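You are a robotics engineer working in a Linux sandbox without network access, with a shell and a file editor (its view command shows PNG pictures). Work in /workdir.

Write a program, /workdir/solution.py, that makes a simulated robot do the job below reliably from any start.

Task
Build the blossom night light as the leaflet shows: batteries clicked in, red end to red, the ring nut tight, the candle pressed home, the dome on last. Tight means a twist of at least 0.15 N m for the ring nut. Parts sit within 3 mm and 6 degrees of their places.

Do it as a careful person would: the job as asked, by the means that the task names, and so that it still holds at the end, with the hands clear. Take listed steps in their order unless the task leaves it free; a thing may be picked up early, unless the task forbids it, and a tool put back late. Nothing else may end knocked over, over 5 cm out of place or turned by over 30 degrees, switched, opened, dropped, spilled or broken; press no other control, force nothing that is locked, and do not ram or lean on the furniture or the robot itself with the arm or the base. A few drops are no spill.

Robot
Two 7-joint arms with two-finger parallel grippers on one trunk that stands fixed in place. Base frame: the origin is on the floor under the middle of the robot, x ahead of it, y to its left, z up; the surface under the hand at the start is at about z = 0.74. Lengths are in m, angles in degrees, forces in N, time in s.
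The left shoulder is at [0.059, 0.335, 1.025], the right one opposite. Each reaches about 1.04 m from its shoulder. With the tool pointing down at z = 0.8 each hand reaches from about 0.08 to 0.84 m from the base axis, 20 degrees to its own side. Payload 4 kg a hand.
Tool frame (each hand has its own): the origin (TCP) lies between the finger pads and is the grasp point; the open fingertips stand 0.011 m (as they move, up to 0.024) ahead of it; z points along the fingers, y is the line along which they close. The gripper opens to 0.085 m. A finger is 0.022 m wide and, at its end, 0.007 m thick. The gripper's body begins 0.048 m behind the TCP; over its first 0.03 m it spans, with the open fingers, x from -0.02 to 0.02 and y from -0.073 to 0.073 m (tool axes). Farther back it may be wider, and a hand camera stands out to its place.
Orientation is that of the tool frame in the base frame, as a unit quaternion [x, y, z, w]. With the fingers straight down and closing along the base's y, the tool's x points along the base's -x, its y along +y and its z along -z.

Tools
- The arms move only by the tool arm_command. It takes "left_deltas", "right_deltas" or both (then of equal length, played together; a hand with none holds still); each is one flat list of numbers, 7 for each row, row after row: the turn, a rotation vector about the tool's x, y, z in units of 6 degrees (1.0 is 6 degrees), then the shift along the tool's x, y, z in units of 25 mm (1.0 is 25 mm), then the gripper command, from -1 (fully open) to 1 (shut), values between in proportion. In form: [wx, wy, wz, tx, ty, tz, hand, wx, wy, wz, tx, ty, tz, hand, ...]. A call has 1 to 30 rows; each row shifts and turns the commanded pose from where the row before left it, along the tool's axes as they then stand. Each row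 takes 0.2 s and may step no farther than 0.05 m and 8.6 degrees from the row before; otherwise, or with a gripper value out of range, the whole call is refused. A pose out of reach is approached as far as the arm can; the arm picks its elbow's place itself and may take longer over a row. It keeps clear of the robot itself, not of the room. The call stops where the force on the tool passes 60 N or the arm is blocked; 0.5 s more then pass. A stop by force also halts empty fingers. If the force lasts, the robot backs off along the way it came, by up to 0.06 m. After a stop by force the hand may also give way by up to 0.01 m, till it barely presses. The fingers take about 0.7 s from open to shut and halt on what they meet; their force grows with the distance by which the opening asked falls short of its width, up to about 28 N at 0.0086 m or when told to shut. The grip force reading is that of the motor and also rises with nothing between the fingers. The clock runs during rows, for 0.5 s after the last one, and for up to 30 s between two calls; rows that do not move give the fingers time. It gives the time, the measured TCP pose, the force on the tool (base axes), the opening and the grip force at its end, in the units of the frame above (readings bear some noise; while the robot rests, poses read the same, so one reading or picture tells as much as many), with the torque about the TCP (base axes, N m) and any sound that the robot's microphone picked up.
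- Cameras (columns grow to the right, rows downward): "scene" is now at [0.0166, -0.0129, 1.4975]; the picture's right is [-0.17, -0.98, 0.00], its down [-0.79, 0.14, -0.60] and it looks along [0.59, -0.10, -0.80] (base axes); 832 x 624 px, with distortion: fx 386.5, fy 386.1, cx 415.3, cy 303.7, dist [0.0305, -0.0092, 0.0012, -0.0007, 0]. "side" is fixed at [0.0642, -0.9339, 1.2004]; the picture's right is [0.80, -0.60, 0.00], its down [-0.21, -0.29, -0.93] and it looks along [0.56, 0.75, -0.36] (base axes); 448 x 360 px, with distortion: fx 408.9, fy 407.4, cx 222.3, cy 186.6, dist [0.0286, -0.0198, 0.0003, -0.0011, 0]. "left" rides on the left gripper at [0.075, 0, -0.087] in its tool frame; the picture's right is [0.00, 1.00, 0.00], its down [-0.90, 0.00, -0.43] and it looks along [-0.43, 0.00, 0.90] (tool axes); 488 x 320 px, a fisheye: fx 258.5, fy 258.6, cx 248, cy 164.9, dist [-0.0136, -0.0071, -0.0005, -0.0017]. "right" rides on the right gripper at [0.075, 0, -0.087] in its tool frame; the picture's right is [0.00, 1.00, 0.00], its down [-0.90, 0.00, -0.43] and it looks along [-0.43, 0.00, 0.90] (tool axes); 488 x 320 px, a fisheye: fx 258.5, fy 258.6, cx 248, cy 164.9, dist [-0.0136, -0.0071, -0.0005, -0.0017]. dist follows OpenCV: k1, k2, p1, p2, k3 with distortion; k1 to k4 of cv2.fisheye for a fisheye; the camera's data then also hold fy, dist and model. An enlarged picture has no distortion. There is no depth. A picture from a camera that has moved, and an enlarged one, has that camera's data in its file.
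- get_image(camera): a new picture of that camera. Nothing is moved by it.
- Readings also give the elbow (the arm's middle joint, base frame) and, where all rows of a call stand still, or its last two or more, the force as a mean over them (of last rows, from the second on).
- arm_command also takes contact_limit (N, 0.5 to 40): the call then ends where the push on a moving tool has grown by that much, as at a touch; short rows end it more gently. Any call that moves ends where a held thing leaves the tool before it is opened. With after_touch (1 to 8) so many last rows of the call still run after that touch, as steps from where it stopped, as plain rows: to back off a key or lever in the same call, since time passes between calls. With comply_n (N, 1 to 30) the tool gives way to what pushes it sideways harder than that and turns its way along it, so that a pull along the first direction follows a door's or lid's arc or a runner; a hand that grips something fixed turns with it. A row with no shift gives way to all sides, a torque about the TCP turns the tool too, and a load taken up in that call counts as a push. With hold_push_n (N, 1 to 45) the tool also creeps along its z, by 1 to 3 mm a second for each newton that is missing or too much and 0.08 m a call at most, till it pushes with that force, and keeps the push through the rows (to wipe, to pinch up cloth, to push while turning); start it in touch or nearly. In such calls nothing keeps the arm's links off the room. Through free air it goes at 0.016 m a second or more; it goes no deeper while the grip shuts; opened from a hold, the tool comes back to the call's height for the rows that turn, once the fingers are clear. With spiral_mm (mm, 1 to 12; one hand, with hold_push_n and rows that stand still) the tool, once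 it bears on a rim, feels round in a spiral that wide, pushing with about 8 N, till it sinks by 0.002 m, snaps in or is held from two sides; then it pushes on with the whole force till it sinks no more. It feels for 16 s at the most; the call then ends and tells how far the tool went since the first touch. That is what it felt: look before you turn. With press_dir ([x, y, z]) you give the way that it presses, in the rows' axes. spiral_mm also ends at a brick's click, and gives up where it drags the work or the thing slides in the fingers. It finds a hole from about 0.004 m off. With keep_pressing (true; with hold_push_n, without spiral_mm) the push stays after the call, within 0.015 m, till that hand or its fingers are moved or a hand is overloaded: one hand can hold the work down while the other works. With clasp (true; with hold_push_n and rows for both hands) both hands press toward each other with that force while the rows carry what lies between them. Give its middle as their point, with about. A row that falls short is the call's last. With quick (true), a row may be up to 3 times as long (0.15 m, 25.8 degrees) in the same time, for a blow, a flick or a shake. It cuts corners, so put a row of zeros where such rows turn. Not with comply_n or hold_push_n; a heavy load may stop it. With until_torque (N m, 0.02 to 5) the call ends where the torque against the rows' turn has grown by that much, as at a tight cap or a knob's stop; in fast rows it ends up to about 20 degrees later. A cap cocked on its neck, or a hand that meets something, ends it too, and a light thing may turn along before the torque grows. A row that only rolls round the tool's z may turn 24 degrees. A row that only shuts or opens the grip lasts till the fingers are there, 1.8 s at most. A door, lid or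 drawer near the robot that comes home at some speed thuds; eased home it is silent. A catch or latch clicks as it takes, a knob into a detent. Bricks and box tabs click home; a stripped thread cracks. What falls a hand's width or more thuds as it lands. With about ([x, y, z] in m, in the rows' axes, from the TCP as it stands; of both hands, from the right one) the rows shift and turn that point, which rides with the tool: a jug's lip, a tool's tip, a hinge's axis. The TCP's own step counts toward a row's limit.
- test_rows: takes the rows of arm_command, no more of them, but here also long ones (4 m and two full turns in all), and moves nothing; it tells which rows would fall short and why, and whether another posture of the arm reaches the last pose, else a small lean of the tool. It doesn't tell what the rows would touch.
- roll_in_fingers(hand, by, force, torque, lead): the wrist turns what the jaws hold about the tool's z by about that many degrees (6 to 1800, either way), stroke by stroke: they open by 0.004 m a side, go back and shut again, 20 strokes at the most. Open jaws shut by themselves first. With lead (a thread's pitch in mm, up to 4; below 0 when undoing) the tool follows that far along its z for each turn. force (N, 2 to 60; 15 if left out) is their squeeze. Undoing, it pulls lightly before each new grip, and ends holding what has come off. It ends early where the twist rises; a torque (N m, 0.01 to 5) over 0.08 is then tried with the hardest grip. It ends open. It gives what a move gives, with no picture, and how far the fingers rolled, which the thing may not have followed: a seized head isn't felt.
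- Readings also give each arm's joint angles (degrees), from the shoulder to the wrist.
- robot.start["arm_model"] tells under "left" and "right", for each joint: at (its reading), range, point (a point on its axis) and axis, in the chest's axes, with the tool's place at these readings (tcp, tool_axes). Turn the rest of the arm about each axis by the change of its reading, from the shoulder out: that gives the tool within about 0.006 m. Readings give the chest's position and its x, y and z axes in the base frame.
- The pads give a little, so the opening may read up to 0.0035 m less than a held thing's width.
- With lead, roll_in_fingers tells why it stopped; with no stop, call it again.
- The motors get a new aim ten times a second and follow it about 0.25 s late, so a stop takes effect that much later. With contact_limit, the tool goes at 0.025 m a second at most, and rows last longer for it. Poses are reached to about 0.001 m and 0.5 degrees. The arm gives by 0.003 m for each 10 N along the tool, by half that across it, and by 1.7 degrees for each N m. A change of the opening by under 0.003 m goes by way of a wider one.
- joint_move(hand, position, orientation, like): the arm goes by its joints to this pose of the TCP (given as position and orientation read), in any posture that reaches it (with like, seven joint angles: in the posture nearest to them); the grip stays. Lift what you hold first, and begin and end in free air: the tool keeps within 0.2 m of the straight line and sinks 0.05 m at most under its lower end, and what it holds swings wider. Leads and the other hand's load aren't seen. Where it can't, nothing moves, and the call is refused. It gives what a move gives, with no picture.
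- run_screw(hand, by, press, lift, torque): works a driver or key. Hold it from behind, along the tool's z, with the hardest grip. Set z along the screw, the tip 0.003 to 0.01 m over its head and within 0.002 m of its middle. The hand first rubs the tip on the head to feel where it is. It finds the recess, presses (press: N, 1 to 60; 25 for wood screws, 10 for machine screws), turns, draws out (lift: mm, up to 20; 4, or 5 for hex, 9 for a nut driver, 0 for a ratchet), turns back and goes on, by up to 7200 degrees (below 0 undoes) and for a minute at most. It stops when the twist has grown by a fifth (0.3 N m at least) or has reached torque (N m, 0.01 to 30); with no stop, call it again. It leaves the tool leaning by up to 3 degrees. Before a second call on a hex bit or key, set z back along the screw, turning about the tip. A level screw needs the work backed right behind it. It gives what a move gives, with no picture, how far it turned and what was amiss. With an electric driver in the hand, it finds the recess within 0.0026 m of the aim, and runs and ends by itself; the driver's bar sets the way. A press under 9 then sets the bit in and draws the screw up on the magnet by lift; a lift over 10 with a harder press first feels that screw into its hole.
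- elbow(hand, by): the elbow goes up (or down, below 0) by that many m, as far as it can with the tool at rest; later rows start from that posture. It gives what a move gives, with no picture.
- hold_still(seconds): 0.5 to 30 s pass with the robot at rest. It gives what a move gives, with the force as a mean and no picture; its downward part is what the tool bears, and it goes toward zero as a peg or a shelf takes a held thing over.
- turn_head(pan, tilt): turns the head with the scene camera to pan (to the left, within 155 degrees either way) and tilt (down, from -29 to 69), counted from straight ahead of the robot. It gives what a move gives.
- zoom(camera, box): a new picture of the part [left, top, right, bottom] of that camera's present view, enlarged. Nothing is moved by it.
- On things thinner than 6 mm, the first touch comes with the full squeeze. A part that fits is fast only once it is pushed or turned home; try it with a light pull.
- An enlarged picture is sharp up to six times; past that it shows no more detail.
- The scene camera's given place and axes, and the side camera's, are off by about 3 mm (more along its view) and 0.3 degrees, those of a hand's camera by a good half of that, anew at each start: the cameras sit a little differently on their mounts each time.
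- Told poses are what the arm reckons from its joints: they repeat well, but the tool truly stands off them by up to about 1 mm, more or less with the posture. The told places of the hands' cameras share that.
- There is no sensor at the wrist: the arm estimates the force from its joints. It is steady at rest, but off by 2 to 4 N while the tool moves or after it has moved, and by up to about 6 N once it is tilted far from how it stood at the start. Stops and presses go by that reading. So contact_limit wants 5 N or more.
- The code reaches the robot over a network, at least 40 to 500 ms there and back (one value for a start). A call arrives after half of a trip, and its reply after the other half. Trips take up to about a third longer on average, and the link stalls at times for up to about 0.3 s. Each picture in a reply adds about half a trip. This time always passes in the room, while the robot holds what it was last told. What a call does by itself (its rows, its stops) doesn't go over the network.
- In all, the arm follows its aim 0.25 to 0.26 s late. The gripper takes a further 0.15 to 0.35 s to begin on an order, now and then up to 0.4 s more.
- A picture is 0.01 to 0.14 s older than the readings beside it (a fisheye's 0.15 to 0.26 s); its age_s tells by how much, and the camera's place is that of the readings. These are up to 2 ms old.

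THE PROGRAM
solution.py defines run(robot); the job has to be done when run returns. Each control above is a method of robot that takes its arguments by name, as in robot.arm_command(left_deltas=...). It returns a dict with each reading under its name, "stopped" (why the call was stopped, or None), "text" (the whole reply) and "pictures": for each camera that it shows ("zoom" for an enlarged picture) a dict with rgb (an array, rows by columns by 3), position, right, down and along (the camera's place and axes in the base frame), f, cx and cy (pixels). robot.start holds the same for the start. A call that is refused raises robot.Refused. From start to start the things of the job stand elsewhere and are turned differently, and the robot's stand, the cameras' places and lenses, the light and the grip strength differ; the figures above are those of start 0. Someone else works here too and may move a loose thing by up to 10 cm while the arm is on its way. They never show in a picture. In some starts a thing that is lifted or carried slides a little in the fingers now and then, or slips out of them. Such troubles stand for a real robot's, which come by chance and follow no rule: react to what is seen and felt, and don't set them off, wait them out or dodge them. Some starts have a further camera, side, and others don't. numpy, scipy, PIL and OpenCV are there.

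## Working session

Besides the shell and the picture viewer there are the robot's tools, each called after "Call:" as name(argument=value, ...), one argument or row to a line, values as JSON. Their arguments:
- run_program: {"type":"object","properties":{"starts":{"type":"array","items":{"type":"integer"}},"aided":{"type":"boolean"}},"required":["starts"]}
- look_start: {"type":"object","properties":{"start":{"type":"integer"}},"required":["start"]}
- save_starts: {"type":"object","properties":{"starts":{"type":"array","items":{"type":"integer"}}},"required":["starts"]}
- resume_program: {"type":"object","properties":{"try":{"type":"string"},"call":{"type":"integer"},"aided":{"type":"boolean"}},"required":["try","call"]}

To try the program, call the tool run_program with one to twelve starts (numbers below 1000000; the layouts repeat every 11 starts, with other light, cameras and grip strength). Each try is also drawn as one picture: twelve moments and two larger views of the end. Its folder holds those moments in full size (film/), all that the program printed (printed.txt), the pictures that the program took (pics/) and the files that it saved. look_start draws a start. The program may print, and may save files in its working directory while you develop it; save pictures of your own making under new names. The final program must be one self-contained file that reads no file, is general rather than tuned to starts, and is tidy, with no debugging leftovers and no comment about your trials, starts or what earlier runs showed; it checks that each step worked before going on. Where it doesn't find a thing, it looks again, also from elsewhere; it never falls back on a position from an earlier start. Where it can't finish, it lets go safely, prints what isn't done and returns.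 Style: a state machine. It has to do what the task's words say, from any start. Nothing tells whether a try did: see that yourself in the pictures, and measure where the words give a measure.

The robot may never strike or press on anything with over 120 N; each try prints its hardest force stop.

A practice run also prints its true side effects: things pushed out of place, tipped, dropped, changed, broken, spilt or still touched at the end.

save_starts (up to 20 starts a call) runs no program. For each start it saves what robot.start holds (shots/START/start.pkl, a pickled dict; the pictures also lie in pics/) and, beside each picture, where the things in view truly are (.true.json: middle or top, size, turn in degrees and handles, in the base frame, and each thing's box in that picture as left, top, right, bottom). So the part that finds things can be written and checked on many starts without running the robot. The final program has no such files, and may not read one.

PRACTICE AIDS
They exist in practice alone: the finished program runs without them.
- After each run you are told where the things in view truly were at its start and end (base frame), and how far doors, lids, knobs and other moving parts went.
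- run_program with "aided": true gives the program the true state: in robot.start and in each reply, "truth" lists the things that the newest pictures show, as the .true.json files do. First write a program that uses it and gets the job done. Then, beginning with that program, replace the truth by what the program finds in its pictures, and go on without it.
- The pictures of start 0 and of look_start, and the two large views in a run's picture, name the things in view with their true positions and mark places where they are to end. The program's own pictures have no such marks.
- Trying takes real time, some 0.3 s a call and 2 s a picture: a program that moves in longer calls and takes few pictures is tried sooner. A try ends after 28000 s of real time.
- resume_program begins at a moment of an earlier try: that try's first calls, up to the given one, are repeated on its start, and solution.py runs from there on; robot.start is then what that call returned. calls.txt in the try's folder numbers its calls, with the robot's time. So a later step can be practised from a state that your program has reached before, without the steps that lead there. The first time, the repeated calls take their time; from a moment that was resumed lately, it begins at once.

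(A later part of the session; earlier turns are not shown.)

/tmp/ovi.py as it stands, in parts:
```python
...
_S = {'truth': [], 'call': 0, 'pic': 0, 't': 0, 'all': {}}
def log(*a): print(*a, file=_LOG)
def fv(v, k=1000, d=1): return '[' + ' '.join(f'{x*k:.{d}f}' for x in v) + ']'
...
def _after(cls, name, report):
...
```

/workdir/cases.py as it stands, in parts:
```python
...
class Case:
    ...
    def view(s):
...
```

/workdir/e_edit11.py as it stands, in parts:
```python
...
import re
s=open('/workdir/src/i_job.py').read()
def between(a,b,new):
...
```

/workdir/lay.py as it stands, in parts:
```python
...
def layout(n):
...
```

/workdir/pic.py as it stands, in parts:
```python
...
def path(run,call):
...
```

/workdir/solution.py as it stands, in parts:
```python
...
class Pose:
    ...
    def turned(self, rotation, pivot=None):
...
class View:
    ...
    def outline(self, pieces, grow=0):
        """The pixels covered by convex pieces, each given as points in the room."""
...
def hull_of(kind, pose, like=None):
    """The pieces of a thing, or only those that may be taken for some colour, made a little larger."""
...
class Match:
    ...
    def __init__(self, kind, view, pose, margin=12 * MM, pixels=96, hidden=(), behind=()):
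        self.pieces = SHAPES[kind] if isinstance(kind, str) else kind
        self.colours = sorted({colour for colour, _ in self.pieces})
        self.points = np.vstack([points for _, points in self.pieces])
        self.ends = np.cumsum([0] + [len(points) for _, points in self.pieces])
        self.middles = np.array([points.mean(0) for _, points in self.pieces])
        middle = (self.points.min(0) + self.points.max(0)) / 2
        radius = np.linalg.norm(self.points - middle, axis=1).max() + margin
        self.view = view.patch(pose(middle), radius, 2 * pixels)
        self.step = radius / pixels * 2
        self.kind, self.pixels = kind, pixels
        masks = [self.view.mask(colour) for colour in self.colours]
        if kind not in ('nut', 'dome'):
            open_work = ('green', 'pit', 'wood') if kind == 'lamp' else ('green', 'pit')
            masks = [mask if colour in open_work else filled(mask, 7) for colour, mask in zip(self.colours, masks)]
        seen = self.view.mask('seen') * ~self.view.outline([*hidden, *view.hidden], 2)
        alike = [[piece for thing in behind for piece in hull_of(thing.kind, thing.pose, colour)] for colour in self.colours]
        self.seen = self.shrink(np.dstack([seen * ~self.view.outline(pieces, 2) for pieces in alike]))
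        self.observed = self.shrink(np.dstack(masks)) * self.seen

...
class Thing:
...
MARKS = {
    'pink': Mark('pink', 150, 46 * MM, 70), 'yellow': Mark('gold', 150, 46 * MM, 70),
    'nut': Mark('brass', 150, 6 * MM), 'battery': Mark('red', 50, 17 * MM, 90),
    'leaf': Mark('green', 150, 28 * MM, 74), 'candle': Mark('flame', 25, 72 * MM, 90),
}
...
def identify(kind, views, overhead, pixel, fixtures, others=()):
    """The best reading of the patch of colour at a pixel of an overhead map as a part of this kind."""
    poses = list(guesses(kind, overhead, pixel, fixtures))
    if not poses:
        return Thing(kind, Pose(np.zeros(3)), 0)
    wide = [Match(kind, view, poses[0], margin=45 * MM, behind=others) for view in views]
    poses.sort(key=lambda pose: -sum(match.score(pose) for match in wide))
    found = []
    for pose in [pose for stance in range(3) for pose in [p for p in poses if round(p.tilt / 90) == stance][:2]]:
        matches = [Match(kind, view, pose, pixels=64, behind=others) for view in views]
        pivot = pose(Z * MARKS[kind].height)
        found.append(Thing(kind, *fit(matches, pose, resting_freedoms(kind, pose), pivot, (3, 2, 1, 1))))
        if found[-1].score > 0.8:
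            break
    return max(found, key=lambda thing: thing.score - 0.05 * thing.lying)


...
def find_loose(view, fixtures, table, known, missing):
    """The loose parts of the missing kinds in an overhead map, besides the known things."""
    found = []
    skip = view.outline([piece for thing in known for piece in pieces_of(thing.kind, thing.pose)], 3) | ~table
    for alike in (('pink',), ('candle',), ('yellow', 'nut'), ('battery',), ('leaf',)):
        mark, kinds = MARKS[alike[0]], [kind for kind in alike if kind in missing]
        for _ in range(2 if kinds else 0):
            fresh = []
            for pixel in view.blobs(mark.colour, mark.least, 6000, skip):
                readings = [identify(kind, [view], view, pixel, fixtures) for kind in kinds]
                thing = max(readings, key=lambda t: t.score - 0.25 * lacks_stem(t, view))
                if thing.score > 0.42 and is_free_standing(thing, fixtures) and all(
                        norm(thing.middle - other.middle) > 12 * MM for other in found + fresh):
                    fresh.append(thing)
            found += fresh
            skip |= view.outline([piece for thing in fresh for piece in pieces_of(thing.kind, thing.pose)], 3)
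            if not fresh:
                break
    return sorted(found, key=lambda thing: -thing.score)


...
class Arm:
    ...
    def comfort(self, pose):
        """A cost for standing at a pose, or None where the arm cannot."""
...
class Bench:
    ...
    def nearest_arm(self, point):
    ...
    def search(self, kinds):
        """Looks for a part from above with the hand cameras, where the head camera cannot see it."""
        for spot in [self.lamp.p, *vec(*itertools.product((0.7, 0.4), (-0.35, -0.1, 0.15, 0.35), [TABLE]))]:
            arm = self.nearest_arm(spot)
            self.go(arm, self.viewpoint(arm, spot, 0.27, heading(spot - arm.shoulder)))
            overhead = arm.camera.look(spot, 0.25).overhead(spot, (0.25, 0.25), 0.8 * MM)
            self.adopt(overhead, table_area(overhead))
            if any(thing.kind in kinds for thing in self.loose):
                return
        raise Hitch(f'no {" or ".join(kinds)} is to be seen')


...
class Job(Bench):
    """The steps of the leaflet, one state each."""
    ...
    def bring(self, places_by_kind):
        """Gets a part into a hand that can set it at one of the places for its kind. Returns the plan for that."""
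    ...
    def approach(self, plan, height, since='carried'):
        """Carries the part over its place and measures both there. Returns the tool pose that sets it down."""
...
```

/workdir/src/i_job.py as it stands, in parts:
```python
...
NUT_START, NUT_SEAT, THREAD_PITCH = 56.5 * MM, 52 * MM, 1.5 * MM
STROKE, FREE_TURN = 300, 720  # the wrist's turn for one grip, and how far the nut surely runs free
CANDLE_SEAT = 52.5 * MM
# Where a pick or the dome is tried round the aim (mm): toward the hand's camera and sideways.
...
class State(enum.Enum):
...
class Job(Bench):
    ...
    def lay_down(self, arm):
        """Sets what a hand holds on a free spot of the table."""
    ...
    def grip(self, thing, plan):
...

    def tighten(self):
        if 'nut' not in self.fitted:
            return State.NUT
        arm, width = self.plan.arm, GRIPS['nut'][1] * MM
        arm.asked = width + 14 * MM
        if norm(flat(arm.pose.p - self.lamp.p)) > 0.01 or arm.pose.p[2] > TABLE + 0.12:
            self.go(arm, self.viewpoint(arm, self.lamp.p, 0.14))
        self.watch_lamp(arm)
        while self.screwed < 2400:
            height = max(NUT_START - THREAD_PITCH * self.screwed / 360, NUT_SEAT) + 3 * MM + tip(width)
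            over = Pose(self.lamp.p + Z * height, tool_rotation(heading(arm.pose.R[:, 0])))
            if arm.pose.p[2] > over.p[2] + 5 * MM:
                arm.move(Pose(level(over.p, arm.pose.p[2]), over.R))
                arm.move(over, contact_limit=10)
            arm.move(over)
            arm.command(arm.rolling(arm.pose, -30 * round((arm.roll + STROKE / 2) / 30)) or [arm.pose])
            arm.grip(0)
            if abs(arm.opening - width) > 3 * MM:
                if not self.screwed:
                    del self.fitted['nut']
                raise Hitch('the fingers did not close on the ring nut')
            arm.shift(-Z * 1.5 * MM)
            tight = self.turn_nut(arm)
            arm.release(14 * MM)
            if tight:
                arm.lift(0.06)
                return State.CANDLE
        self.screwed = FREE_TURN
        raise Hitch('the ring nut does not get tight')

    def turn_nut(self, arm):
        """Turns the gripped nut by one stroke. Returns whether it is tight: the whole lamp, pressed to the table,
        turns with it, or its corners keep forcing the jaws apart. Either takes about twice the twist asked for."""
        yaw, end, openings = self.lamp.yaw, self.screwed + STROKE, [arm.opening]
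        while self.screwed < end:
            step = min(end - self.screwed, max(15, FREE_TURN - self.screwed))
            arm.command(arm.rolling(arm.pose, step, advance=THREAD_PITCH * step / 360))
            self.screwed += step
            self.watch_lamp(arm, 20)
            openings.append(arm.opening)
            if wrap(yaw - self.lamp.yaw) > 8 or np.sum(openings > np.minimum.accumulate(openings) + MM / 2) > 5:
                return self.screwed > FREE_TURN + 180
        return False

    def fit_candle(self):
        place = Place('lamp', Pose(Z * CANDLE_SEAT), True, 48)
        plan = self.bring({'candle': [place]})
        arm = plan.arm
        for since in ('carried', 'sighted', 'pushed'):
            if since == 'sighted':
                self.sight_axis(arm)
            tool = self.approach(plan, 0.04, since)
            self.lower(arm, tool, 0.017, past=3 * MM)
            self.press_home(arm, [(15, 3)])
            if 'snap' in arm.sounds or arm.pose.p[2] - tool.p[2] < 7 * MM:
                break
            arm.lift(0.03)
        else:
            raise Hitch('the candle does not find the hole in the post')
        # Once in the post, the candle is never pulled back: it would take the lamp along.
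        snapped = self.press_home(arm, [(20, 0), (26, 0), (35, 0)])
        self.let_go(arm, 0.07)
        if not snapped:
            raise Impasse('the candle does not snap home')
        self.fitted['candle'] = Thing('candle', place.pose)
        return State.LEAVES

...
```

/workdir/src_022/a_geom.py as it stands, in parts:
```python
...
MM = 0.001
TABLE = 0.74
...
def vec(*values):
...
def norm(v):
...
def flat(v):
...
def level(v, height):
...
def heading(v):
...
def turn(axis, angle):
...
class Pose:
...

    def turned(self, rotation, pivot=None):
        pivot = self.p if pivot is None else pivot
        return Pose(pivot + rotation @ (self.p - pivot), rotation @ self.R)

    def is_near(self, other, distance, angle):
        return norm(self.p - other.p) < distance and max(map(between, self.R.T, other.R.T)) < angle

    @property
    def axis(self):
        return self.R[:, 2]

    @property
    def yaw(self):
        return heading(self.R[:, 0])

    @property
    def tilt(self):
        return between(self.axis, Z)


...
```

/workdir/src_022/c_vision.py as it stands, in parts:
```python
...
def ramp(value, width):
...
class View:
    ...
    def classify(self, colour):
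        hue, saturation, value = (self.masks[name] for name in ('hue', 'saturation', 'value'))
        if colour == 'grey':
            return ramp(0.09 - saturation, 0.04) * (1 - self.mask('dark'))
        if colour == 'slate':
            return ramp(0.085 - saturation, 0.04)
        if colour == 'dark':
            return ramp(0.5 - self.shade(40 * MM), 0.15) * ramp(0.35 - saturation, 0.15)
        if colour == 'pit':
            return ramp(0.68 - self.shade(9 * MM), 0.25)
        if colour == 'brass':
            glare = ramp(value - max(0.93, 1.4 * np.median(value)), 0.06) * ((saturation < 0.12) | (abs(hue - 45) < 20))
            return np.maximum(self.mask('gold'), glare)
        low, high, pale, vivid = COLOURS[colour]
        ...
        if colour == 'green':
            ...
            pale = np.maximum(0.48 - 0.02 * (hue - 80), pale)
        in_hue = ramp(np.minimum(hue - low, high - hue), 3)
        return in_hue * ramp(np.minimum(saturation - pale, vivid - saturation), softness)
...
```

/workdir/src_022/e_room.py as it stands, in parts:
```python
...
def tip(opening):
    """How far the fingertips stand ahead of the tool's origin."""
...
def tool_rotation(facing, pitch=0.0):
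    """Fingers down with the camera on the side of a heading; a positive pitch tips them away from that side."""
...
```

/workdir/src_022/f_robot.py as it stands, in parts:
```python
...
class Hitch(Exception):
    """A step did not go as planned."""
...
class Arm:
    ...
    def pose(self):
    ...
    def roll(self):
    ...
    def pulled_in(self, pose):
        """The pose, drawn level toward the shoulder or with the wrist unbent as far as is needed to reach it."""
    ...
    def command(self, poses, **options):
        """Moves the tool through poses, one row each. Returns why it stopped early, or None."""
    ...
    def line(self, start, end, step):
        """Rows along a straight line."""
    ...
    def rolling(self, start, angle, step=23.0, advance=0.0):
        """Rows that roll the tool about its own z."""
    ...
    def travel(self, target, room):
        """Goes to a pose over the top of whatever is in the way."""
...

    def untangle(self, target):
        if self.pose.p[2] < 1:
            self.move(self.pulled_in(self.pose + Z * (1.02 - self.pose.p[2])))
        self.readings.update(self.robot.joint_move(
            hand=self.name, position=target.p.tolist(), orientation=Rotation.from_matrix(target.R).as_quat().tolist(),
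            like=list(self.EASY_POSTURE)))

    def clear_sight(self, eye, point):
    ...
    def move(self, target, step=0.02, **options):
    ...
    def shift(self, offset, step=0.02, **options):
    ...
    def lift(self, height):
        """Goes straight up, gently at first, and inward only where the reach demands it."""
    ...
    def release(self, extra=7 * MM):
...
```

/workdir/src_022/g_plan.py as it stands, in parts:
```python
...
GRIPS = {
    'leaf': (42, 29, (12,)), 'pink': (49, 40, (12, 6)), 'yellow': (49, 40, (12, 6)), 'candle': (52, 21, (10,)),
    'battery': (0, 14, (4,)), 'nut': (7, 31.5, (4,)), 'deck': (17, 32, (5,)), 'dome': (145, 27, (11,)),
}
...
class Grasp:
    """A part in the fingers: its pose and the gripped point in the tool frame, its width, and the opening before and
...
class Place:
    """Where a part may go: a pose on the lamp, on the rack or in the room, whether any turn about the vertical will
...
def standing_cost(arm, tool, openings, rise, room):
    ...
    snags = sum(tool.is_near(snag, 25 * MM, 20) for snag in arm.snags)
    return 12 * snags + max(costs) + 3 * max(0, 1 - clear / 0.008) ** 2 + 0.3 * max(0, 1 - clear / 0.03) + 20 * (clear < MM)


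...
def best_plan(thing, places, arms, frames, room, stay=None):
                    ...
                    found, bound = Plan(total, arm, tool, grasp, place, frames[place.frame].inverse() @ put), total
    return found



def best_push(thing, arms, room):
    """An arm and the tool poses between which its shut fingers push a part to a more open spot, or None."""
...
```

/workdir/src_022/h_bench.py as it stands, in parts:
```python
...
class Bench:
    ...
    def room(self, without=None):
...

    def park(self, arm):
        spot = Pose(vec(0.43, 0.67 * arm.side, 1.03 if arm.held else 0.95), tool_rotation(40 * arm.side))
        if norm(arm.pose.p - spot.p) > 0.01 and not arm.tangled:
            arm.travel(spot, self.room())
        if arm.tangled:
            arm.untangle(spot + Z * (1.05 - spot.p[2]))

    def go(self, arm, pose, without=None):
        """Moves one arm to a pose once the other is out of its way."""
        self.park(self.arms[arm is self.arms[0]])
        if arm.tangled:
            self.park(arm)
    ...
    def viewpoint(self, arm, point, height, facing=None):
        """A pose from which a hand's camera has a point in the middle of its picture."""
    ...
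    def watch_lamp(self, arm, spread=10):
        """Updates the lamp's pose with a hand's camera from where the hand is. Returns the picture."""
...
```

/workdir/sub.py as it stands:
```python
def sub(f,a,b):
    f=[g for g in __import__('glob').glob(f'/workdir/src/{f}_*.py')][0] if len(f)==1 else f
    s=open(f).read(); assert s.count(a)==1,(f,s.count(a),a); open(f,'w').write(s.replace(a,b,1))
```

```bash
cd /workdir; cp -r src src_023; cat > e_edit14.py <<'EOF'
from sub import sub
sub('f', '''    def untangle(self, target):
        if self.pose.p[2] < 1:
            self.move(self.pulled_in(self.pose + Z * (1.02 - self.pose.p[2])))
        self.readings.update(self.robot.joint_move(
            hand=self.name, position=target.p.tolist(), orientation=Rotation.from_matrix(target.R).as_quat().tolist(),
            like=list(self.EASY_POSTURE)))
''', '''    def swing_to(self, target):
        """Goes to a pose by the joints, in the posture that is nearest to an easy one."""
        self.readings.update(self.robot.joint_move(
            hand=self.name, position=target.p.tolist(), orientation=Rotation.from_matrix(target.R).as_quat().tolist(),
            like=list(self.EASY_POSTURE)))

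    def untangle(self, target):
        """Rises and swings to a pose, from nearer to it where the robot finds no way."""
        if self.pose.p[2] < 1:
            self.move(self.pulled_in(self.pose + Z * (1.02 - self.pose.p[2])))
        for parts in (4, 3, 2, 1):
            with contextlib.suppress(self.robot.Refused):
                return self.swing_to(target)
            rows = self.line(self.pose, target, 0.03)
            self.command(rows[:len(rows) // parts])
        return self.swing_to(target)
''')
sub('f', '''    @property
    def tangled(self):''', '''    @property
    def parking(self):
        return Pose(vec(0.43, 0.67 * self.side, 1.03 if self.held else 0.95), tool_rotation(40 * self.side))

    @property
    def tangled(self):''')
sub('h', '''        spot = Pose(vec(0.43, 0.67 * arm.side, 1.03 if arm.held else 0.95), tool_rotation(40 * arm.side))
        if norm(arm.pose.p - spot.p) > 0.01 and not arm.tangled:
            arm.travel(spot, self.room())
        if arm.tangled:
            arm.untangle(spot + Z * (1.05 - spot.p[2]))
''', '''        if norm(arm.pose.p - arm.parking.p) > 0.01 and not arm.tangled:
            arm.travel(arm.parking, self.room())
        if arm.tangled:
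            arm.untangle(arm.parking + Z * (1.05 - arm.parking.p[2]))
''')
sub('i', '''STROKE, FREE_TURN = 300, 720  # the wrist's turn for one grip, and how far the nut surely runs free
''', '''NUT_WIDTH, NUT_HEIGHT = GRIPS['nut'][1] * MM, 11 * MM
# The wrist's turn for one grip, how far the nut surely runs free, and by when it has to be tight (degrees).
STROKE, FREE_TURN, MOST_TURN = 300, 720, 2100
''')
s=open('src/i_job.py').read()
a=s.index('    def tighten(self):'); b=s.index('    def turn_nut(self, arm):')
s=s[:a]+'''    def tighten(self):
        if 'nut' not in self.fitted:
            return State.NUT
        arm = self.plan.arm
        if norm(flat(arm.pose.p - self.lamp.p)) > 0.01 or arm.pose.p[2] > TABLE + 0.12:
            self.go(arm, self.viewpoint(arm, self.lamp.p, 0.14))
        self.watch_lamp(arm)
        for stroke in range(max(1, round((MOST_TURN - self.screwed) / STROKE))):
            self.grip_nut(arm, -STROKE / 2)
            tight = self.turn_nut(arm)
            arm.release(14 * MM)
            if stroke == 0 and self.nut_is_cocked(arm):
                self.take_nut_off(arm)
                self.lay_down(arm)
                raise Hitch('the ring nut sat askew on the post')
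            if tight:
                arm.lift(0.06)
                return State.CANDLE
        self.take_nut_off(arm)
        self.lay_down(self.hand_over(arm))
        raise Hitch('the ring nut did not catch the thread that way up')

    def grip_nut(self, arm, roll):
        """Grips the nut on the post with the wrist wound to a roll."""
        arm.grip(NUT_WIDTH + 14 * MM)
        height = max(NUT_START - THREAD_PITCH * self.screwed / 360, NUT_SEAT) + 3 * MM + tip(NUT_WIDTH)
        over = Pose(self.lamp.p + Z * height, tool_rotation(heading(arm.pose.R[:, 0])))
        if arm.pose.p[2] > over.p[2] + 5 * MM:
            arm.move(Pose(level(over.p, arm.pose.p[2]), over.R))
            arm.move(over, contact_limit=10)
        arm.move(over)
        arm.command(arm.rolling(arm.pose, 30 * round((roll - arm.roll) / 30)) or [arm.pose])
        arm.grip(0)
        if arm.opening < NUT_WIDTH - 8 * MM:
            del self.fitted['nut']
        if abs(arm.opening - NUT_WIDTH) > 4.5 * MM:
            raise Hitch('the fingers did not close on the ring nut')
        arm.shift(-Z * 1.5 * MM)

'''+s[b:]
a=s.index('    def fit_candle(self):')
s=s[:a]+'''    def nut_is_cocked(self, arm):
        """Feels with the fingertips whether the nut's rim stands higher than that of a level nut."""
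        arm.lift(0.035)
        arm.asked = 20 * MM
        arm.command(arm.rolling(arm.pose, -90))
        lowest = TABLE + NUT_START + NUT_HEIGHT + 3 * MM + tip(arm.asked)
        arm.shift(Z * (lowest - arm.pose.p[2]), 0.004, contact_limit=6)
        return arm.pose.p[2] > lowest + 1.5 * MM

    def take_nut_off(self, arm):
        """Unscrews the nut as far as it may have gone down the thread and lifts it off the post."""
        self.screwed = min(self.screwed, 4 * STROKE)
        while self.screwed >= 0:
            self.grip_nut(arm, STROKE / 2)
            arm.command(arm.rolling(arm.pose, -STROKE, advance=-THREAD_PITCH * STROKE / 360))
            self.screwed -= STROKE
        del self.fitted['nut']
        held = Pose(Z * (tip(NUT_WIDTH) + 3 * MM), tool_rotation(0))
        arm.held = Grasp('nut', held, held(Z * NUT_HEIGHT / 2), NUT_WIDTH, NUT_WIDTH + 14 * MM, arm.opening)
        arm.lift(0.06)

    def hand_over(self, giver):
        """Turns the held nut over by passing it to the other hand, face to face. Returns the arm that has it then."""
        taker, grasp = self.other(giver), giver.held
        self.park(taker)
        self.park(giver)
        taker.grip(grasp.opening)
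        try:
            for arm in (giver, taker):
                rotation = tool_rotation(-90 * arm.side, -90) @ turn(Z, 45)
                meeting = Pose(vec(0.55, 0, 1.1) - rotation @ grasp.point, rotation)
                arm.swing_to(meeting + meeting.axis * -0.08)
                arm.move(meeting)
            taker.grip(0)
            if taker.opening > grasp.width - 5 * MM:
                giver, taker = taker, giver
                giver.held = grasp
            taker.release(14 * MM)
        finally:
            for arm in (taker, giver):
                arm.shift(arm.pose.axis * -0.08)
                arm.untangle(arm.parking + Z * (1.05 - arm.parking.p[2]))
        return giver

'''+s[a:]
open('src/i_job.py','w').write(s)
sub('h', '''        self.park(self.arms[arm is self.arms[0]])
''', '''        self.park(self.other(arm))
''')
sub('h', '''    def park(self, arm):''', '''    def other(self, arm):
        return self.arms[arm is self.arms[0]]

    def park(self, arm):''')
sub('c', '''        in_hue = ramp(''', '''        if colour == 'pink':
            # Light from the deck warms the petals of a pick that lies on it.
            high += 8 * ramp(saturation - 0.3, 0.1)
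        in_hue = ramp(''')
EOF
python3 e_edit14.py; OMP_NUM_THREADS=1 python3 t_f56.py | head -20
```

```text
23s56#530 all 2 [549.6 -37.6 798.4] 0.55 70 | [549.8 -36.8 798.4] 0.63 70 -24
23s56#530 like 3 [550.4 -36.7 798.4] 0.54 70 | [550.2 -36.9 798.4] 0.63 70 -21
23s56#537 all 2 [539.9 -62.0 788.4] 0.46 70 | [531.5 -75.0 784.5] 0.45 180 0
23s56#537 all 2 [556.4 -44.4 798.4] 0.4 70 | [567.5 -32.6 816.0] 0.29 0 0
23s56#537 like 2 [499.2 -95.6 744.5] 0.44 180 | [499.1 -96.0 744.5] 0.46 180 0
23s56#537 like 2 [556.3 -44.3 798.4] 0.41 70 | [567.7 -34.1 816.0] 0.29 0 0
23s56#560 all 3 [550.9 -35.3 798.4] 0.38 70 | [551.1 -35.0 798.4] 0.49 70 -85
23s56#560 all 3 [550.6 -38.3 798.4] 0.54 70 | [549.8 -37.6 798.4] 0.61 70 -30
23s56#560 like 3 [549.8 -39.1 798.4] 0.53 70 | [550.4 -37.2 798.4] 0.61 70 -30
23s56#564 like 0 [545.8 -55.5 798.4] 0.14 70 | [562.6 -53.0 816.0] 0.03 0 0
23s56#567 all 2 [498.6 -98.4 744.5] 0.48 180 | [498.2 -98.3 744.5] 0.48 180 0
23s56#567 all 2 [555.7 -45.0 798.4] 0.41 70 | [567.0 -33.8 816.0] 0.29 0 0
23s56#567 like 2 [498.0 -96.9 744.5] 0.46 180 | [497.4 -97.9 744.5] 0.48 180 0
23s56#567 like 2 [555.5 -45.5 798.4] 0.4 70 | [567.2 -34.1 816.0] 0.29 0 0
23s56#596 all 3 [539.9 -38.8 784.5] 0.3 180 | [550.8 -32.4 798.4] 0.4 70 -95
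23s56#596 all 3 [549.5 -38.2 798.4] 0.44 70 | [549.5 -37.8 798.4] 0.45 70 -12
23s56#596 like 3 [549.9 -37.3 798.4] 0.43 70 | [549.6 -37.0 798.4] 0.46 70 -20
```

```bash
cd /workdir; cat > e_edit15.py <<'EOF'
from sub import sub
sub('d', '''    found = []
    skip = view.outline([piece for thing in known''', '''    found, parts = [], [thing for thing in known if thing.kind in MARKS]
    skip = view.outline([piece for thing in known''')
sub('d', '''[identify(kind, [view], view, pixel, fixtures) for kind in kinds]''', '''[identify(kind, [view], view, pixel, fixtures, parts) for kind in kinds]''')
sub('h', '''        for spot in [self.lamp.p, *vec(*itertools.product((0.7, 0.4), (-0.35, -0.1, 0.15, 0.35), [TABLE]))]:
            arm = self.nearest_arm(spot)
            self.go(arm, self.viewpoint(arm, spot, 0.27, heading(spot - arm.shoulder)))
''', '''        table = [(vec(x, y, TABLE), 0) for x in (0.7, 0.4) for y in (-0.35, -0.1, 0.15, 0.35)]
        for spot, angle in [(self.lamp.p, 0), *table, (self.lamp.p, 100), (self.lamp.p, -100)]:
            arm = self.nearest_arm(spot)
            self.go(arm, self.viewpoint(arm, spot, 0.27, heading(spot - arm.shoulder) + angle))
''')
sub('c', '''        alike = [[piece for thing in behind for piece in hull_of(thing.kind, thing.pose, colour)] for colour in self.colours]
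''', '''        alike = [[piece for thing in behind for piece in hull_of(thing.kind, thing.pose, colour)]
                 for colour in self.colours]
''')
sub('g', '''    return 12 * snags + max(costs) + 3 * max(0, 1 - clear / 0.008) ** 2 + 0.3 * max(0, 1 - clear / 0.03) + 20 * (clear < MM)
''', '''    tightness = 3 * max(0, 1 - clear / 0.008) ** 2 + 0.3 * max(0, 1 - clear / 0.03) + 20 * (clear < MM)
    return 12 * snags + max(costs) + tightness
''')
sub('g', '''    return found



def best_push''', '''    return found


def best_push''')
EOF
python3 e_edit15.py; tail -c 60 src/g_plan.py | od -c | tail -n 3
cat > nuttest.py <<'EOF'


# ---- nut tests (practice only)
MODE = None
_fit_nut = Job.fit_nut
def _fn(self):
    if _S.get('did'): return _fit_nut(self)
    _S['did'] = True
    mode = MODE or ('flip' if self.nearest_arm(self.lamp.p).name == 'left' else 'cock')
    log('TEST', mode)
    plan = self.bring({'nut': [Place('lamp', Pose(Z * NUT_START), True, 1)]})
    arm = plan.arm
    if mode == 'flip':
        self.lay_down(self.hand_over(arm))
        raise Hitch('test flip')
    tool = self.approach(plan, 0.04)
    centre = (tool @ arm.held.pose)(Z * 5.5 * MM)
    tilted = tool.turned(turn(tool.R[:, 1], 38), centre)
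    if arm.comfort(tilted) is None: tilted = tool.turned(turn(tool.R[:, 1], -38), centre)
    arm.move(tilted + Z * 0.04)
    arm.move(tilted, 0.003, contact_limit=8)
    arm.release(14 * MM)
    arm.lift(0.06)
    arm.move(tool + Z * 0.05)
    self.fitted['nut'], self.screwed = Thing('nut', Pose(Z * NUT_SEAT)), 0.0
    return State.TIGHTEN
Job.fit_nut = _fn
_prep = Job.prepare
def _pp(self):
    _prep(self)
    return State.DECK
Job.prepare = _pp
def _end(self):
    arm = self.arms[0]
    try:
        self.go(arm, Pose(vec(.412, .0145, .86), tool_rotation(-35, -32)))
        log('joints', self.readings['left_joint angles'])
        arm.tangled or log('not tangled')
        self.park(arm)
        log('joints', self.readings['left_joint angles'])
    except Exception as e: log('!!!', repr(e))
    return State.DONE
Job.fit_leaf = _end
_after(Job, 'nut_is_cocked', lambda j, r, dt, arm: log('COCKED', r, fv(arm.pose.p)))
EOF
cat ov.py nuttest.py > /tmp/ovi.py; python3 build.py /tmp/ovi.py; python3 -c "import ast;ast.parse(open('solution.py').read())"; python3 - <<'EOF'
import sys; sys.path.insert(0,'/workdir')
from lay import layout
for n in range(11):
    try: print(n,[ (round(t['centre'][0],2),round(t['centre'][1],2)) for t in layout(n) if t['name']=='lamp base'],end=' ')
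    except Exception as e: print(n,e)
EOF
```

```text
0000040       *       3       *       M   M   )  \n                   r
0000060   e   t   u   r   n       N   o   n   e  \n  \n
0000074
0 [(0.64, -0.2)] 1 [(0.58, -0.04)] 2 [(0.57, -0.2)] 3 [(0.64, -0.2), (0.64, -0.2)] 4 [(0.57, -0.2)] 5 [(0.58, -0.1)] 6 [(0.62, -0.1)] 7 [(0.58, -0.19)] 8 [(0.62, -0.1)] 9 [(0.69, -0.14)] 10 [(0.59, -0.13)] 
```

```bash
cd /workdir; echo >> src/g_plan.py; sed -i "s/'flip' if self.nearest_arm(self.lamp.p).name == 'left' else 'cock'/'flip' if self.lamp.p[1] > -0.12 else 'cock'/" nuttest.py; cat ov.py nuttest.py > /tmp/ovi.py; python3 build.py /tmp/ovi.py; (OMP_NUM_THREADS=1 nohup python3 t_meas.py '02[0-3]_*' > /tmp/meas_new.txt 2>&1 &)
```

```text
(no output)
```

Call:
run_program(
  starts=[61,62,64,67],
  aided=true,
)

```text
start 61: the program ran to its end; ended at 310 s after 231 calls; force stops 0; side effects: none; picture: runs/024_start61/film.png
truly, at the start (base frame, m): lamp base middle [0.617, -0.096, 0.772], turned -91.0 degrees; deck middle [0.537, -0.389, 0.751], turned -72.0 degrees; leaf pick middle [0.638, 0.211, 0.762], turned -135.0 degrees; blossom pick middle [0.767, 0.294, 0.766], turned 146.0 degrees; leaf pick middle [0.481, -0.057, 0.762], turned 13.0 degrees; blossom pick middle [0.751, -0.018, 0.766], turned -31.0 degrees; leaf pick middle [0.777, 0.162, 0.762], turned -85.0 degrees; blossom pick middle [0.843, 0.17, 0.766], turned 39.0 degrees; leaf pick middle [0.695, -0.231, 0.762], turned -49.0 degrees; blossom pick middle [0.423, 0.117, 0.766], turned 147.0 degrees; dome middle [0.737, -0.364, 0.817], turned -87.0 degrees; battery middle [0.54, 0.036, 0.753], turned 64.0 degrees; battery middle [0.584, 0.327, 0.747], turned 105.0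 degrees; ring nut middle [0.475, 0.297, 0.745], turned 153.0 degrees; electric candle middle [0.559, 0.225, 0.791], turned 90.0 degrees; cell rest middle [0.559, 0.135, 0.75], turned -90.0 degrees
truly, at the end (base frame, m): lamp base middle [0.619, -0.094, 0.772], turned -101.0 degrees; deck middle [0.62, -0.094, 0.781], turned -102.0 degrees; leaf pick middle [0.638, 0.211, 0.762], turned -135.0 degrees; blossom pick middle [0.767, 0.294, 0.766], turned 146.0 degrees; leaf pick middle [0.481, -0.057, 0.762], turned 13.0 degrees; blossom pick middle [0.751, -0.018, 0.766], turned -31.0 degrees; leaf pick middle [0.777, 0.162, 0.762], turned -85.0 degrees; blossom pick middle [0.843, 0.17, 0.766], turned 39.0 degrees; leaf pick middle [0.695, -0.231, 0.762], turned -49.0 degrees; blossom pick middle [0.423, 0.117, 0.766], turned 147.0 degrees; dome middle [0.737, -0.364, 0.817], turned -87.0 degrees; battery middle [0.54, 0.036, 0.753], turned 65.0 degrees; battery middle [0.584, 0.327, 0.747], turned 105.0 degrees; ring nut middle [0.619, -0.094, 0.797], turned 130.0 degrees; electric candle middle [0.619, -0.094, 0.835], turned 76.0 degrees; teal t-shirt middle [0.743, -0.621, 0.772], its own corners (two of the hem, then the upper outer ends) [[0.664, -0.625, 0.741], [0.736, -0.617, 0.741], [0.792, -0.719, 0.741], [0.688, -0.544, 0.741]], the middle of its top edge [0.827, -0.643, 0.745], 20% lying open
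While setting the deck on the base: the deck does not come to rest on the base
While setting the ring nut on the post: it found no way there; nothing moved
The night light is built.
robot time 310 calls 230 pics 84

start 62: the program ran to its end; ended at 356 s after 231 calls; force stops 0; side effects: none; picture: runs/024_start62/film.png
truly, at the start (base frame, m): lamp base middle [0.576, -0.187, 0.772], turned -93.0 degrees; deck middle [0.487, -0.429, 0.751], turned 4.0 degrees; leaf pick middle [0.502, 0.204, 0.762], turned 139.0 degrees; blossom pick middle [0.716, -0.055, 0.766], turned -57.0 degrees; leaf pick middle [0.596, 0.261, 0.762], turned 29.0 degrees; blossom pick middle [0.727, -0.212, 0.766], turned -127.0 degrees; leaf pick middle [0.732, -0.346, 0.762], turned 82.0 degrees; blossom pick middle [0.421, 0.017, 0.766], turned -142.0 degrees; leaf pick middle [0.337, 0.148, 0.762], turned -162.0 degrees; blossom pick middle [0.678, 0.194, 0.766], turned 118.0 degrees; dome middle [0.693, -0.513, 0.817], turned -89.0 degrees; battery middle [0.852, 0.066, 0.747], turned -22.0 degrees; battery middle [0.794, 0.085, 0.747], turned -153.0 degrees; ring nut middle [0.403, -0.293, 0.745], turned -176.0 degrees; electric candle middle [0.515, 0.135, 0.791], turned 90.0 degrees; cell rest middle [0.515, 0.045, 0.75], turned -90.0 degrees
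truly, at the end (base frame, m): lamp base middle [0.581, -0.188, 0.772], turned -112.0 degrees; deck middle [0.581, -0.188, 0.781], turned -112.0 degrees; leaf pick middle [0.502, 0.204, 0.762], turned 139.0 degrees; blossom pick middle [0.716, -0.055, 0.766], turned -57.0 degrees; leaf pick middle [0.596, 0.261, 0.762], turned 29.0 degrees; blossom pick middle [0.727, -0.212, 0.766], turned -127.0 degrees; leaf pick middle [0.732, -0.346, 0.762], turned 82.0 degrees; blossom pick middle [0.421, 0.017, 0.766], turned -142.0 degrees; leaf pick middle [0.337, 0.148, 0.762], turned -162.0 degrees; blossom pick middle [0.678, 0.194, 0.766], turned 118.0 degrees; dome middle [0.693, -0.513, 0.817], turned -89.0 degrees; battery middle [0.852, 0.066, 0.747], turned -22.0 degrees; battery middle [0.794, 0.085, 0.747], turned -153.0 degrees; ring nut middle [0.581, -0.188, 0.797], turned 109.0 degrees; electric candle middle [0.58, -0.187, 0.835], turned 60.0 degrees; teal t-shirt middle [0.693, -0.72, 0.772], its own corners (two of the hem, then the upper outer ends) [[0.614, -0.725, 0.741], [0.686, -0.716, 0.741], [0.743, -0.819, 0.741], [0.639, -0.644, 0.741]], the middle of its top edge [0.777, -0.743, 0.745], 20% lying open
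While setting the ring nut on the post: the right hand could not rise
The night light is built.
robot time 356 calls 231 pics 89

start 64: the program ran to its end; ended at 471 s after 403 calls; force stops 0; side effects: light nut is still touched; picture: runs/024_start64/film.png
truly, at the start (base frame, m): lamp base middle [0.695, -0.136, 0.772], turned -3.0 degrees; deck middle [0.45, -0.207, 0.751], turned 81.0 degrees; leaf pick middle [0.828, 0.128, 0.762], turned -76.0 degrees; blossom pick middle [0.923, 0.203, 0.766], turned 140.0 degrees; leaf pick middle [0.693, 0.289, 0.762], turned -115.0 degrees; blossom pick middle [0.594, 0.331, 0.766], turned 103.0 degrees; leaf pick middle [0.433, 0.192, 0.762], turned 150.0 degrees; blossom pick middle [0.44, 0.087, 0.766], turned 96.0 degrees; leaf pick middle [0.785, 0.192, 0.762], turned 116.0 degrees; blossom pick middle [0.461, -0.062, 0.766], turned -83.0 degrees; dome middle [0.65, -0.461, 0.817], turned 0.0 degrees; battery middle [0.578, 0.09, 0.753], turned -163.0 degrees; battery middle [0.607, 0.252, 0.747], turned -116.0 degrees; ring nut middle [0.556, -0.079, 0.745], turned -162.0 degrees; electric candle middle [0.584, 0.184, 0.791], turned 84.0 degrees; cell rest middle [0.575, 0.094, 0.75], turned -96.0 degrees
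truly, at the end (base frame, m): lamp base middle [0.702, -0.123, 0.772], turned -24.0 degrees; deck middle [0.702, -0.123, 0.781], turned -25.0 degrees; leaf pick middle [0.828, 0.128, 0.762], turned -76.0 degrees; blossom pick middle [0.923, 0.203, 0.766], turned 140.0 degrees; leaf pick middle [0.693, 0.289, 0.762], turned -115.0 degrees; blossom pick middle [0.594, 0.331, 0.766], turned 103.0 degrees; leaf pick middle [0.433, 0.192, 0.762], turned 150.0 degrees; blossom pick middle [0.44, 0.087, 0.766], turned 96.0 degrees; leaf pick middle [0.785, 0.192, 0.762], turned 116.0 degrees; blossom pick middle [0.461, -0.062, 0.766], turned -83.0 degrees; dome middle [0.65, -0.461, 0.817], turned 0.0 degrees; battery middle [0.578, 0.09, 0.753], turned -163.0 degrees; battery middle [0.607, 0.252, 0.747], turned -116.0 degrees; ring nut middle [0.43, 0.67, 1.031], turned -35.0 degrees; electric candle middle [0.584, 0.184, 0.791], turned 84.0 degrees; teal t-shirt middle [0.743, -0.671, 0.772], its own corners (two of the hem, then the upper outer ends) [[0.664, -0.675, 0.741], [0.736, -0.667, 0.741], [0.792, -0.769, 0.741], [0.688, -0.594, 0.741]], the middle of its top edge [0.827, -0.693, 0.745], 20% lying open
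While tightening the ring nut: it found no way there; nothing moved
While tightening the ring nut: it found no way there; nothing moved
While tightening the ring nut: it found no way there; nothing moved
While tightening the ring nut: it found no way there; nothing moved
While tightening the ring nut: it found no way there; nothing moved
While tightening the ring nut: it found no way there; nothing moved
While tightening the ring nut: it found no way there; nothing moved
While clearing the left hand: it found no way there; nothing moved
Not done: tightening the ring nut, pressing the candle home, planting the leaves, planting the blossoms, checking the picks, setting the dome on.
robot time 471 calls 363 pics 127

start 67: the program ran to its end; ended at 671 s after 437 calls; force stops 0; side effects: light nut is still touched; picture: runs/024_start67/film.png
truly, at the start (base frame, m): lamp base middle [0.582, -0.044, 0.772], turned -88.0 degrees; deck middle [0.47, -0.293, 0.751], turned 163.0 degrees; leaf pick middle [0.773, 0.285, 0.762], turned 170.0 degrees; blossom pick middle [0.616, 0.1, 0.774], turned 43.0 degrees; leaf pick middle [0.719, 0.045, 0.762], turned -7.0 degrees; blossom pick middle [0.438, 0.367, 0.766], turned 118.0 degrees; leaf pick middle [0.723, -0.134, 0.762], turned 28.0 degrees; blossom pick middle [0.827, 0.226, 0.766], turned 166.0 degrees; leaf pick middle [0.684, 0.227, 0.77], turned -90.0 degrees; blossom pick middle [0.627, 0.4, 0.766], turned 102.0 degrees; dome middle [0.694, -0.363, 0.817], turned -84.0 degrees; battery middle [0.406, 0.07, 0.747], turned -144.0 degrees; battery middle [0.379, 0.283, 0.747], turned -5.0 degrees; ring nut middle [0.515, 0.173, 0.751], turned -29.0 degrees; electric candle middle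 [0.515, 0.285, 0.791], turned 90.0 degrees; cell rest middle [0.515, 0.195, 0.75], turned -90.0 degrees
truly, at the end (base frame, m): lamp base middle [0.58, -0.051, 0.772], turned -87.0 degrees; deck middle [0.58, -0.051, 0.781], turned -87.0 degrees; leaf pick middle [0.773, 0.285, 0.762], turned 170.0 degrees; blossom pick middle [0.616, 0.1, 0.774], turned 43.0 degrees; leaf pick middle [0.719, 0.045, 0.762], turned -7.0 degrees; blossom pick middle [0.438, 0.367, 0.766], turned 118.0 degrees; leaf pick middle [0.723, -0.134, 0.762], turned 28.0 degrees; blossom pick middle [0.827, 0.226, 0.766], turned 166.0 degrees; leaf pick middle [0.684, 0.227, 0.77], turned -90.0 degrees; blossom pick middle [0.627, 0.4, 0.766], turned 102.0 degrees; dome middle [0.694, -0.363, 0.817], turned -84.0 degrees; battery middle [0.406, 0.07, 0.747], turned -144.0 degrees; battery middle [0.379, 0.283, 0.747], turned -5.0 degrees; ring nut middle [0.43, 0.671, 1.032], turned 116.0 degrees; electric candle middle [0.515, 0.285, 0.791], turned 90.0 degrees; teal t-shirt middle [0.693, -0.571, 0.772], its own corners (two of the hem, then the upper outer ends) [[0.614, -0.575, 0.741], [0.686, -0.567, 0.741], [0.742, -0.669, 0.741], [0.638, -0.494, 0.741]], the middle of its top edge [0.777, -0.593, 0.745], 20% lying open
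While setting the ring nut on the post: test flip
While tightening the ring nut: it found no way there; nothing moved
While tightening the ring nut: it found no way there; nothing moved
While tightening the ring nut: it found no way there; nothing moved
While tightening the ring nut: it found no way there; nothing moved
While tightening the ring nut: it found no way there; nothing moved
While tightening the ring nut: it found no way there; nothing moved
While tightening the ring nut: it found no way there; nothing moved
While clearing the left hand: it found no way there; nothing moved
Not done: tightening the ring nut, pressing the candle home, planting the leaves, planting the blossoms, checking the picks, setting the dome on.
robot time 671 calls 397 pics 136
```

```bash
cd /workdir; for s in 61 62 64 67; do echo "--- $s"; grep -n 'TEST\|===\|!!!\|COCKED\|joints\|tangled' runs/024_start$s/log.txt | cut -c1-150 | head -32; done
```

```text
--- 61
1:=== prepare at 0s call 0
79:=== fit_deck at 47s call 30
124:!!! Hitch('the deck does not come to rest on the base')
125:=== recover at 89s call 61
149:=== fit_deck at 96s call 69
170:TEST flip
194:=== recover at 152s call 96
217:=== fit_nut at 155s call 104
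231:=== tighten at 172s call 112
252:COCKED False [618.2 -96.1 834.3]
431:=== fit_candle at 271s call 209
462:joints [57.2, 24.8, 15.6, 130.4, 12.7, -6.2, -22.8]
465:joints [-37.2, 26.8, 9.6, 71.0, -4.6, 82.6, 6.6]
466:=== finish at 308s call 229
--- 62
1:=== prepare at 0s call 0
80:=== fit_deck at 54s call 31
117:TEST cock
146:=== recover at 121s call 67
169:=== fit_nut at 127s call 75
246:=== tighten at 194s call 116
267:COCKED False [576.1 -185.8 834.0]
436:=== fit_candle at 301s call 209
468:joints [53.1, 24.8, 9.8, 130.5, -12.3, -6.8, 2.2]
471:joints [-37.0, 26.7, 9.5, 71.0, -4.2, 82.4, 6.1]
472:=== finish at 354s call 230
--- 64
1:=== prepare at 0s call 0
80:=== fit_deck at 53s call 31
116:TEST cock
146:=== tighten at 113s call 67
168:COCKED False [695.9 -135.6 835.2]
728:!!! Refused('it found no way there; nothing moved')
758:=== recover at 458s call 355
760:!!! Refused('it found no way there; nothing moved')
802:=== recover at 460s call 356
804:!!! Refused('it found no way there; nothing moved')
846:=== recover at 461s call 357
848:!!! Refused('it found no way there; nothing moved')
890:=== recover at 463s call 358
892:!!! Refused('it found no way there; nothing moved')
934:=== recover at 464s call 359
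936:!!! Refused('it found no way there; nothing moved')
978:=== recover at 466s call 360
980:!!! Refused('it found no way there; nothing moved')
1022:=== finish at 468s call 361
--- 67
1:=== prepare at 0s call 0
80:=== fit_deck at 57s call 31
115:TEST flip
152:=== recover at 190s call 78
176:=== fit_nut at 197s call 86
205:=== tighten at 234s call 102
226:COCKED False [582.0 -44.8 834.9]
782:!!! Refused('it found no way there; nothing moved')
812:=== recover at 648s call 389
814:!!! Refused('it found no way there; nothing moved')
856:=== recover at 651s call 390
858:!!! Refused('it found no way there; nothing moved')
900:=== recover at 654s call 391
902:!!! Refused('it found no way there; nothing moved')
944:=== recover at 657s call 392
946:!!! Refused('it found no way there; nothing moved')
988:=== recover at 660s call 393
990:!!! Refused('it found no way there; nothing moved')
1032:=== recover at 663s call 394
1034:!!! Refused('it found no way there; nothing moved')
1076:=== finish at 666s call 395
```

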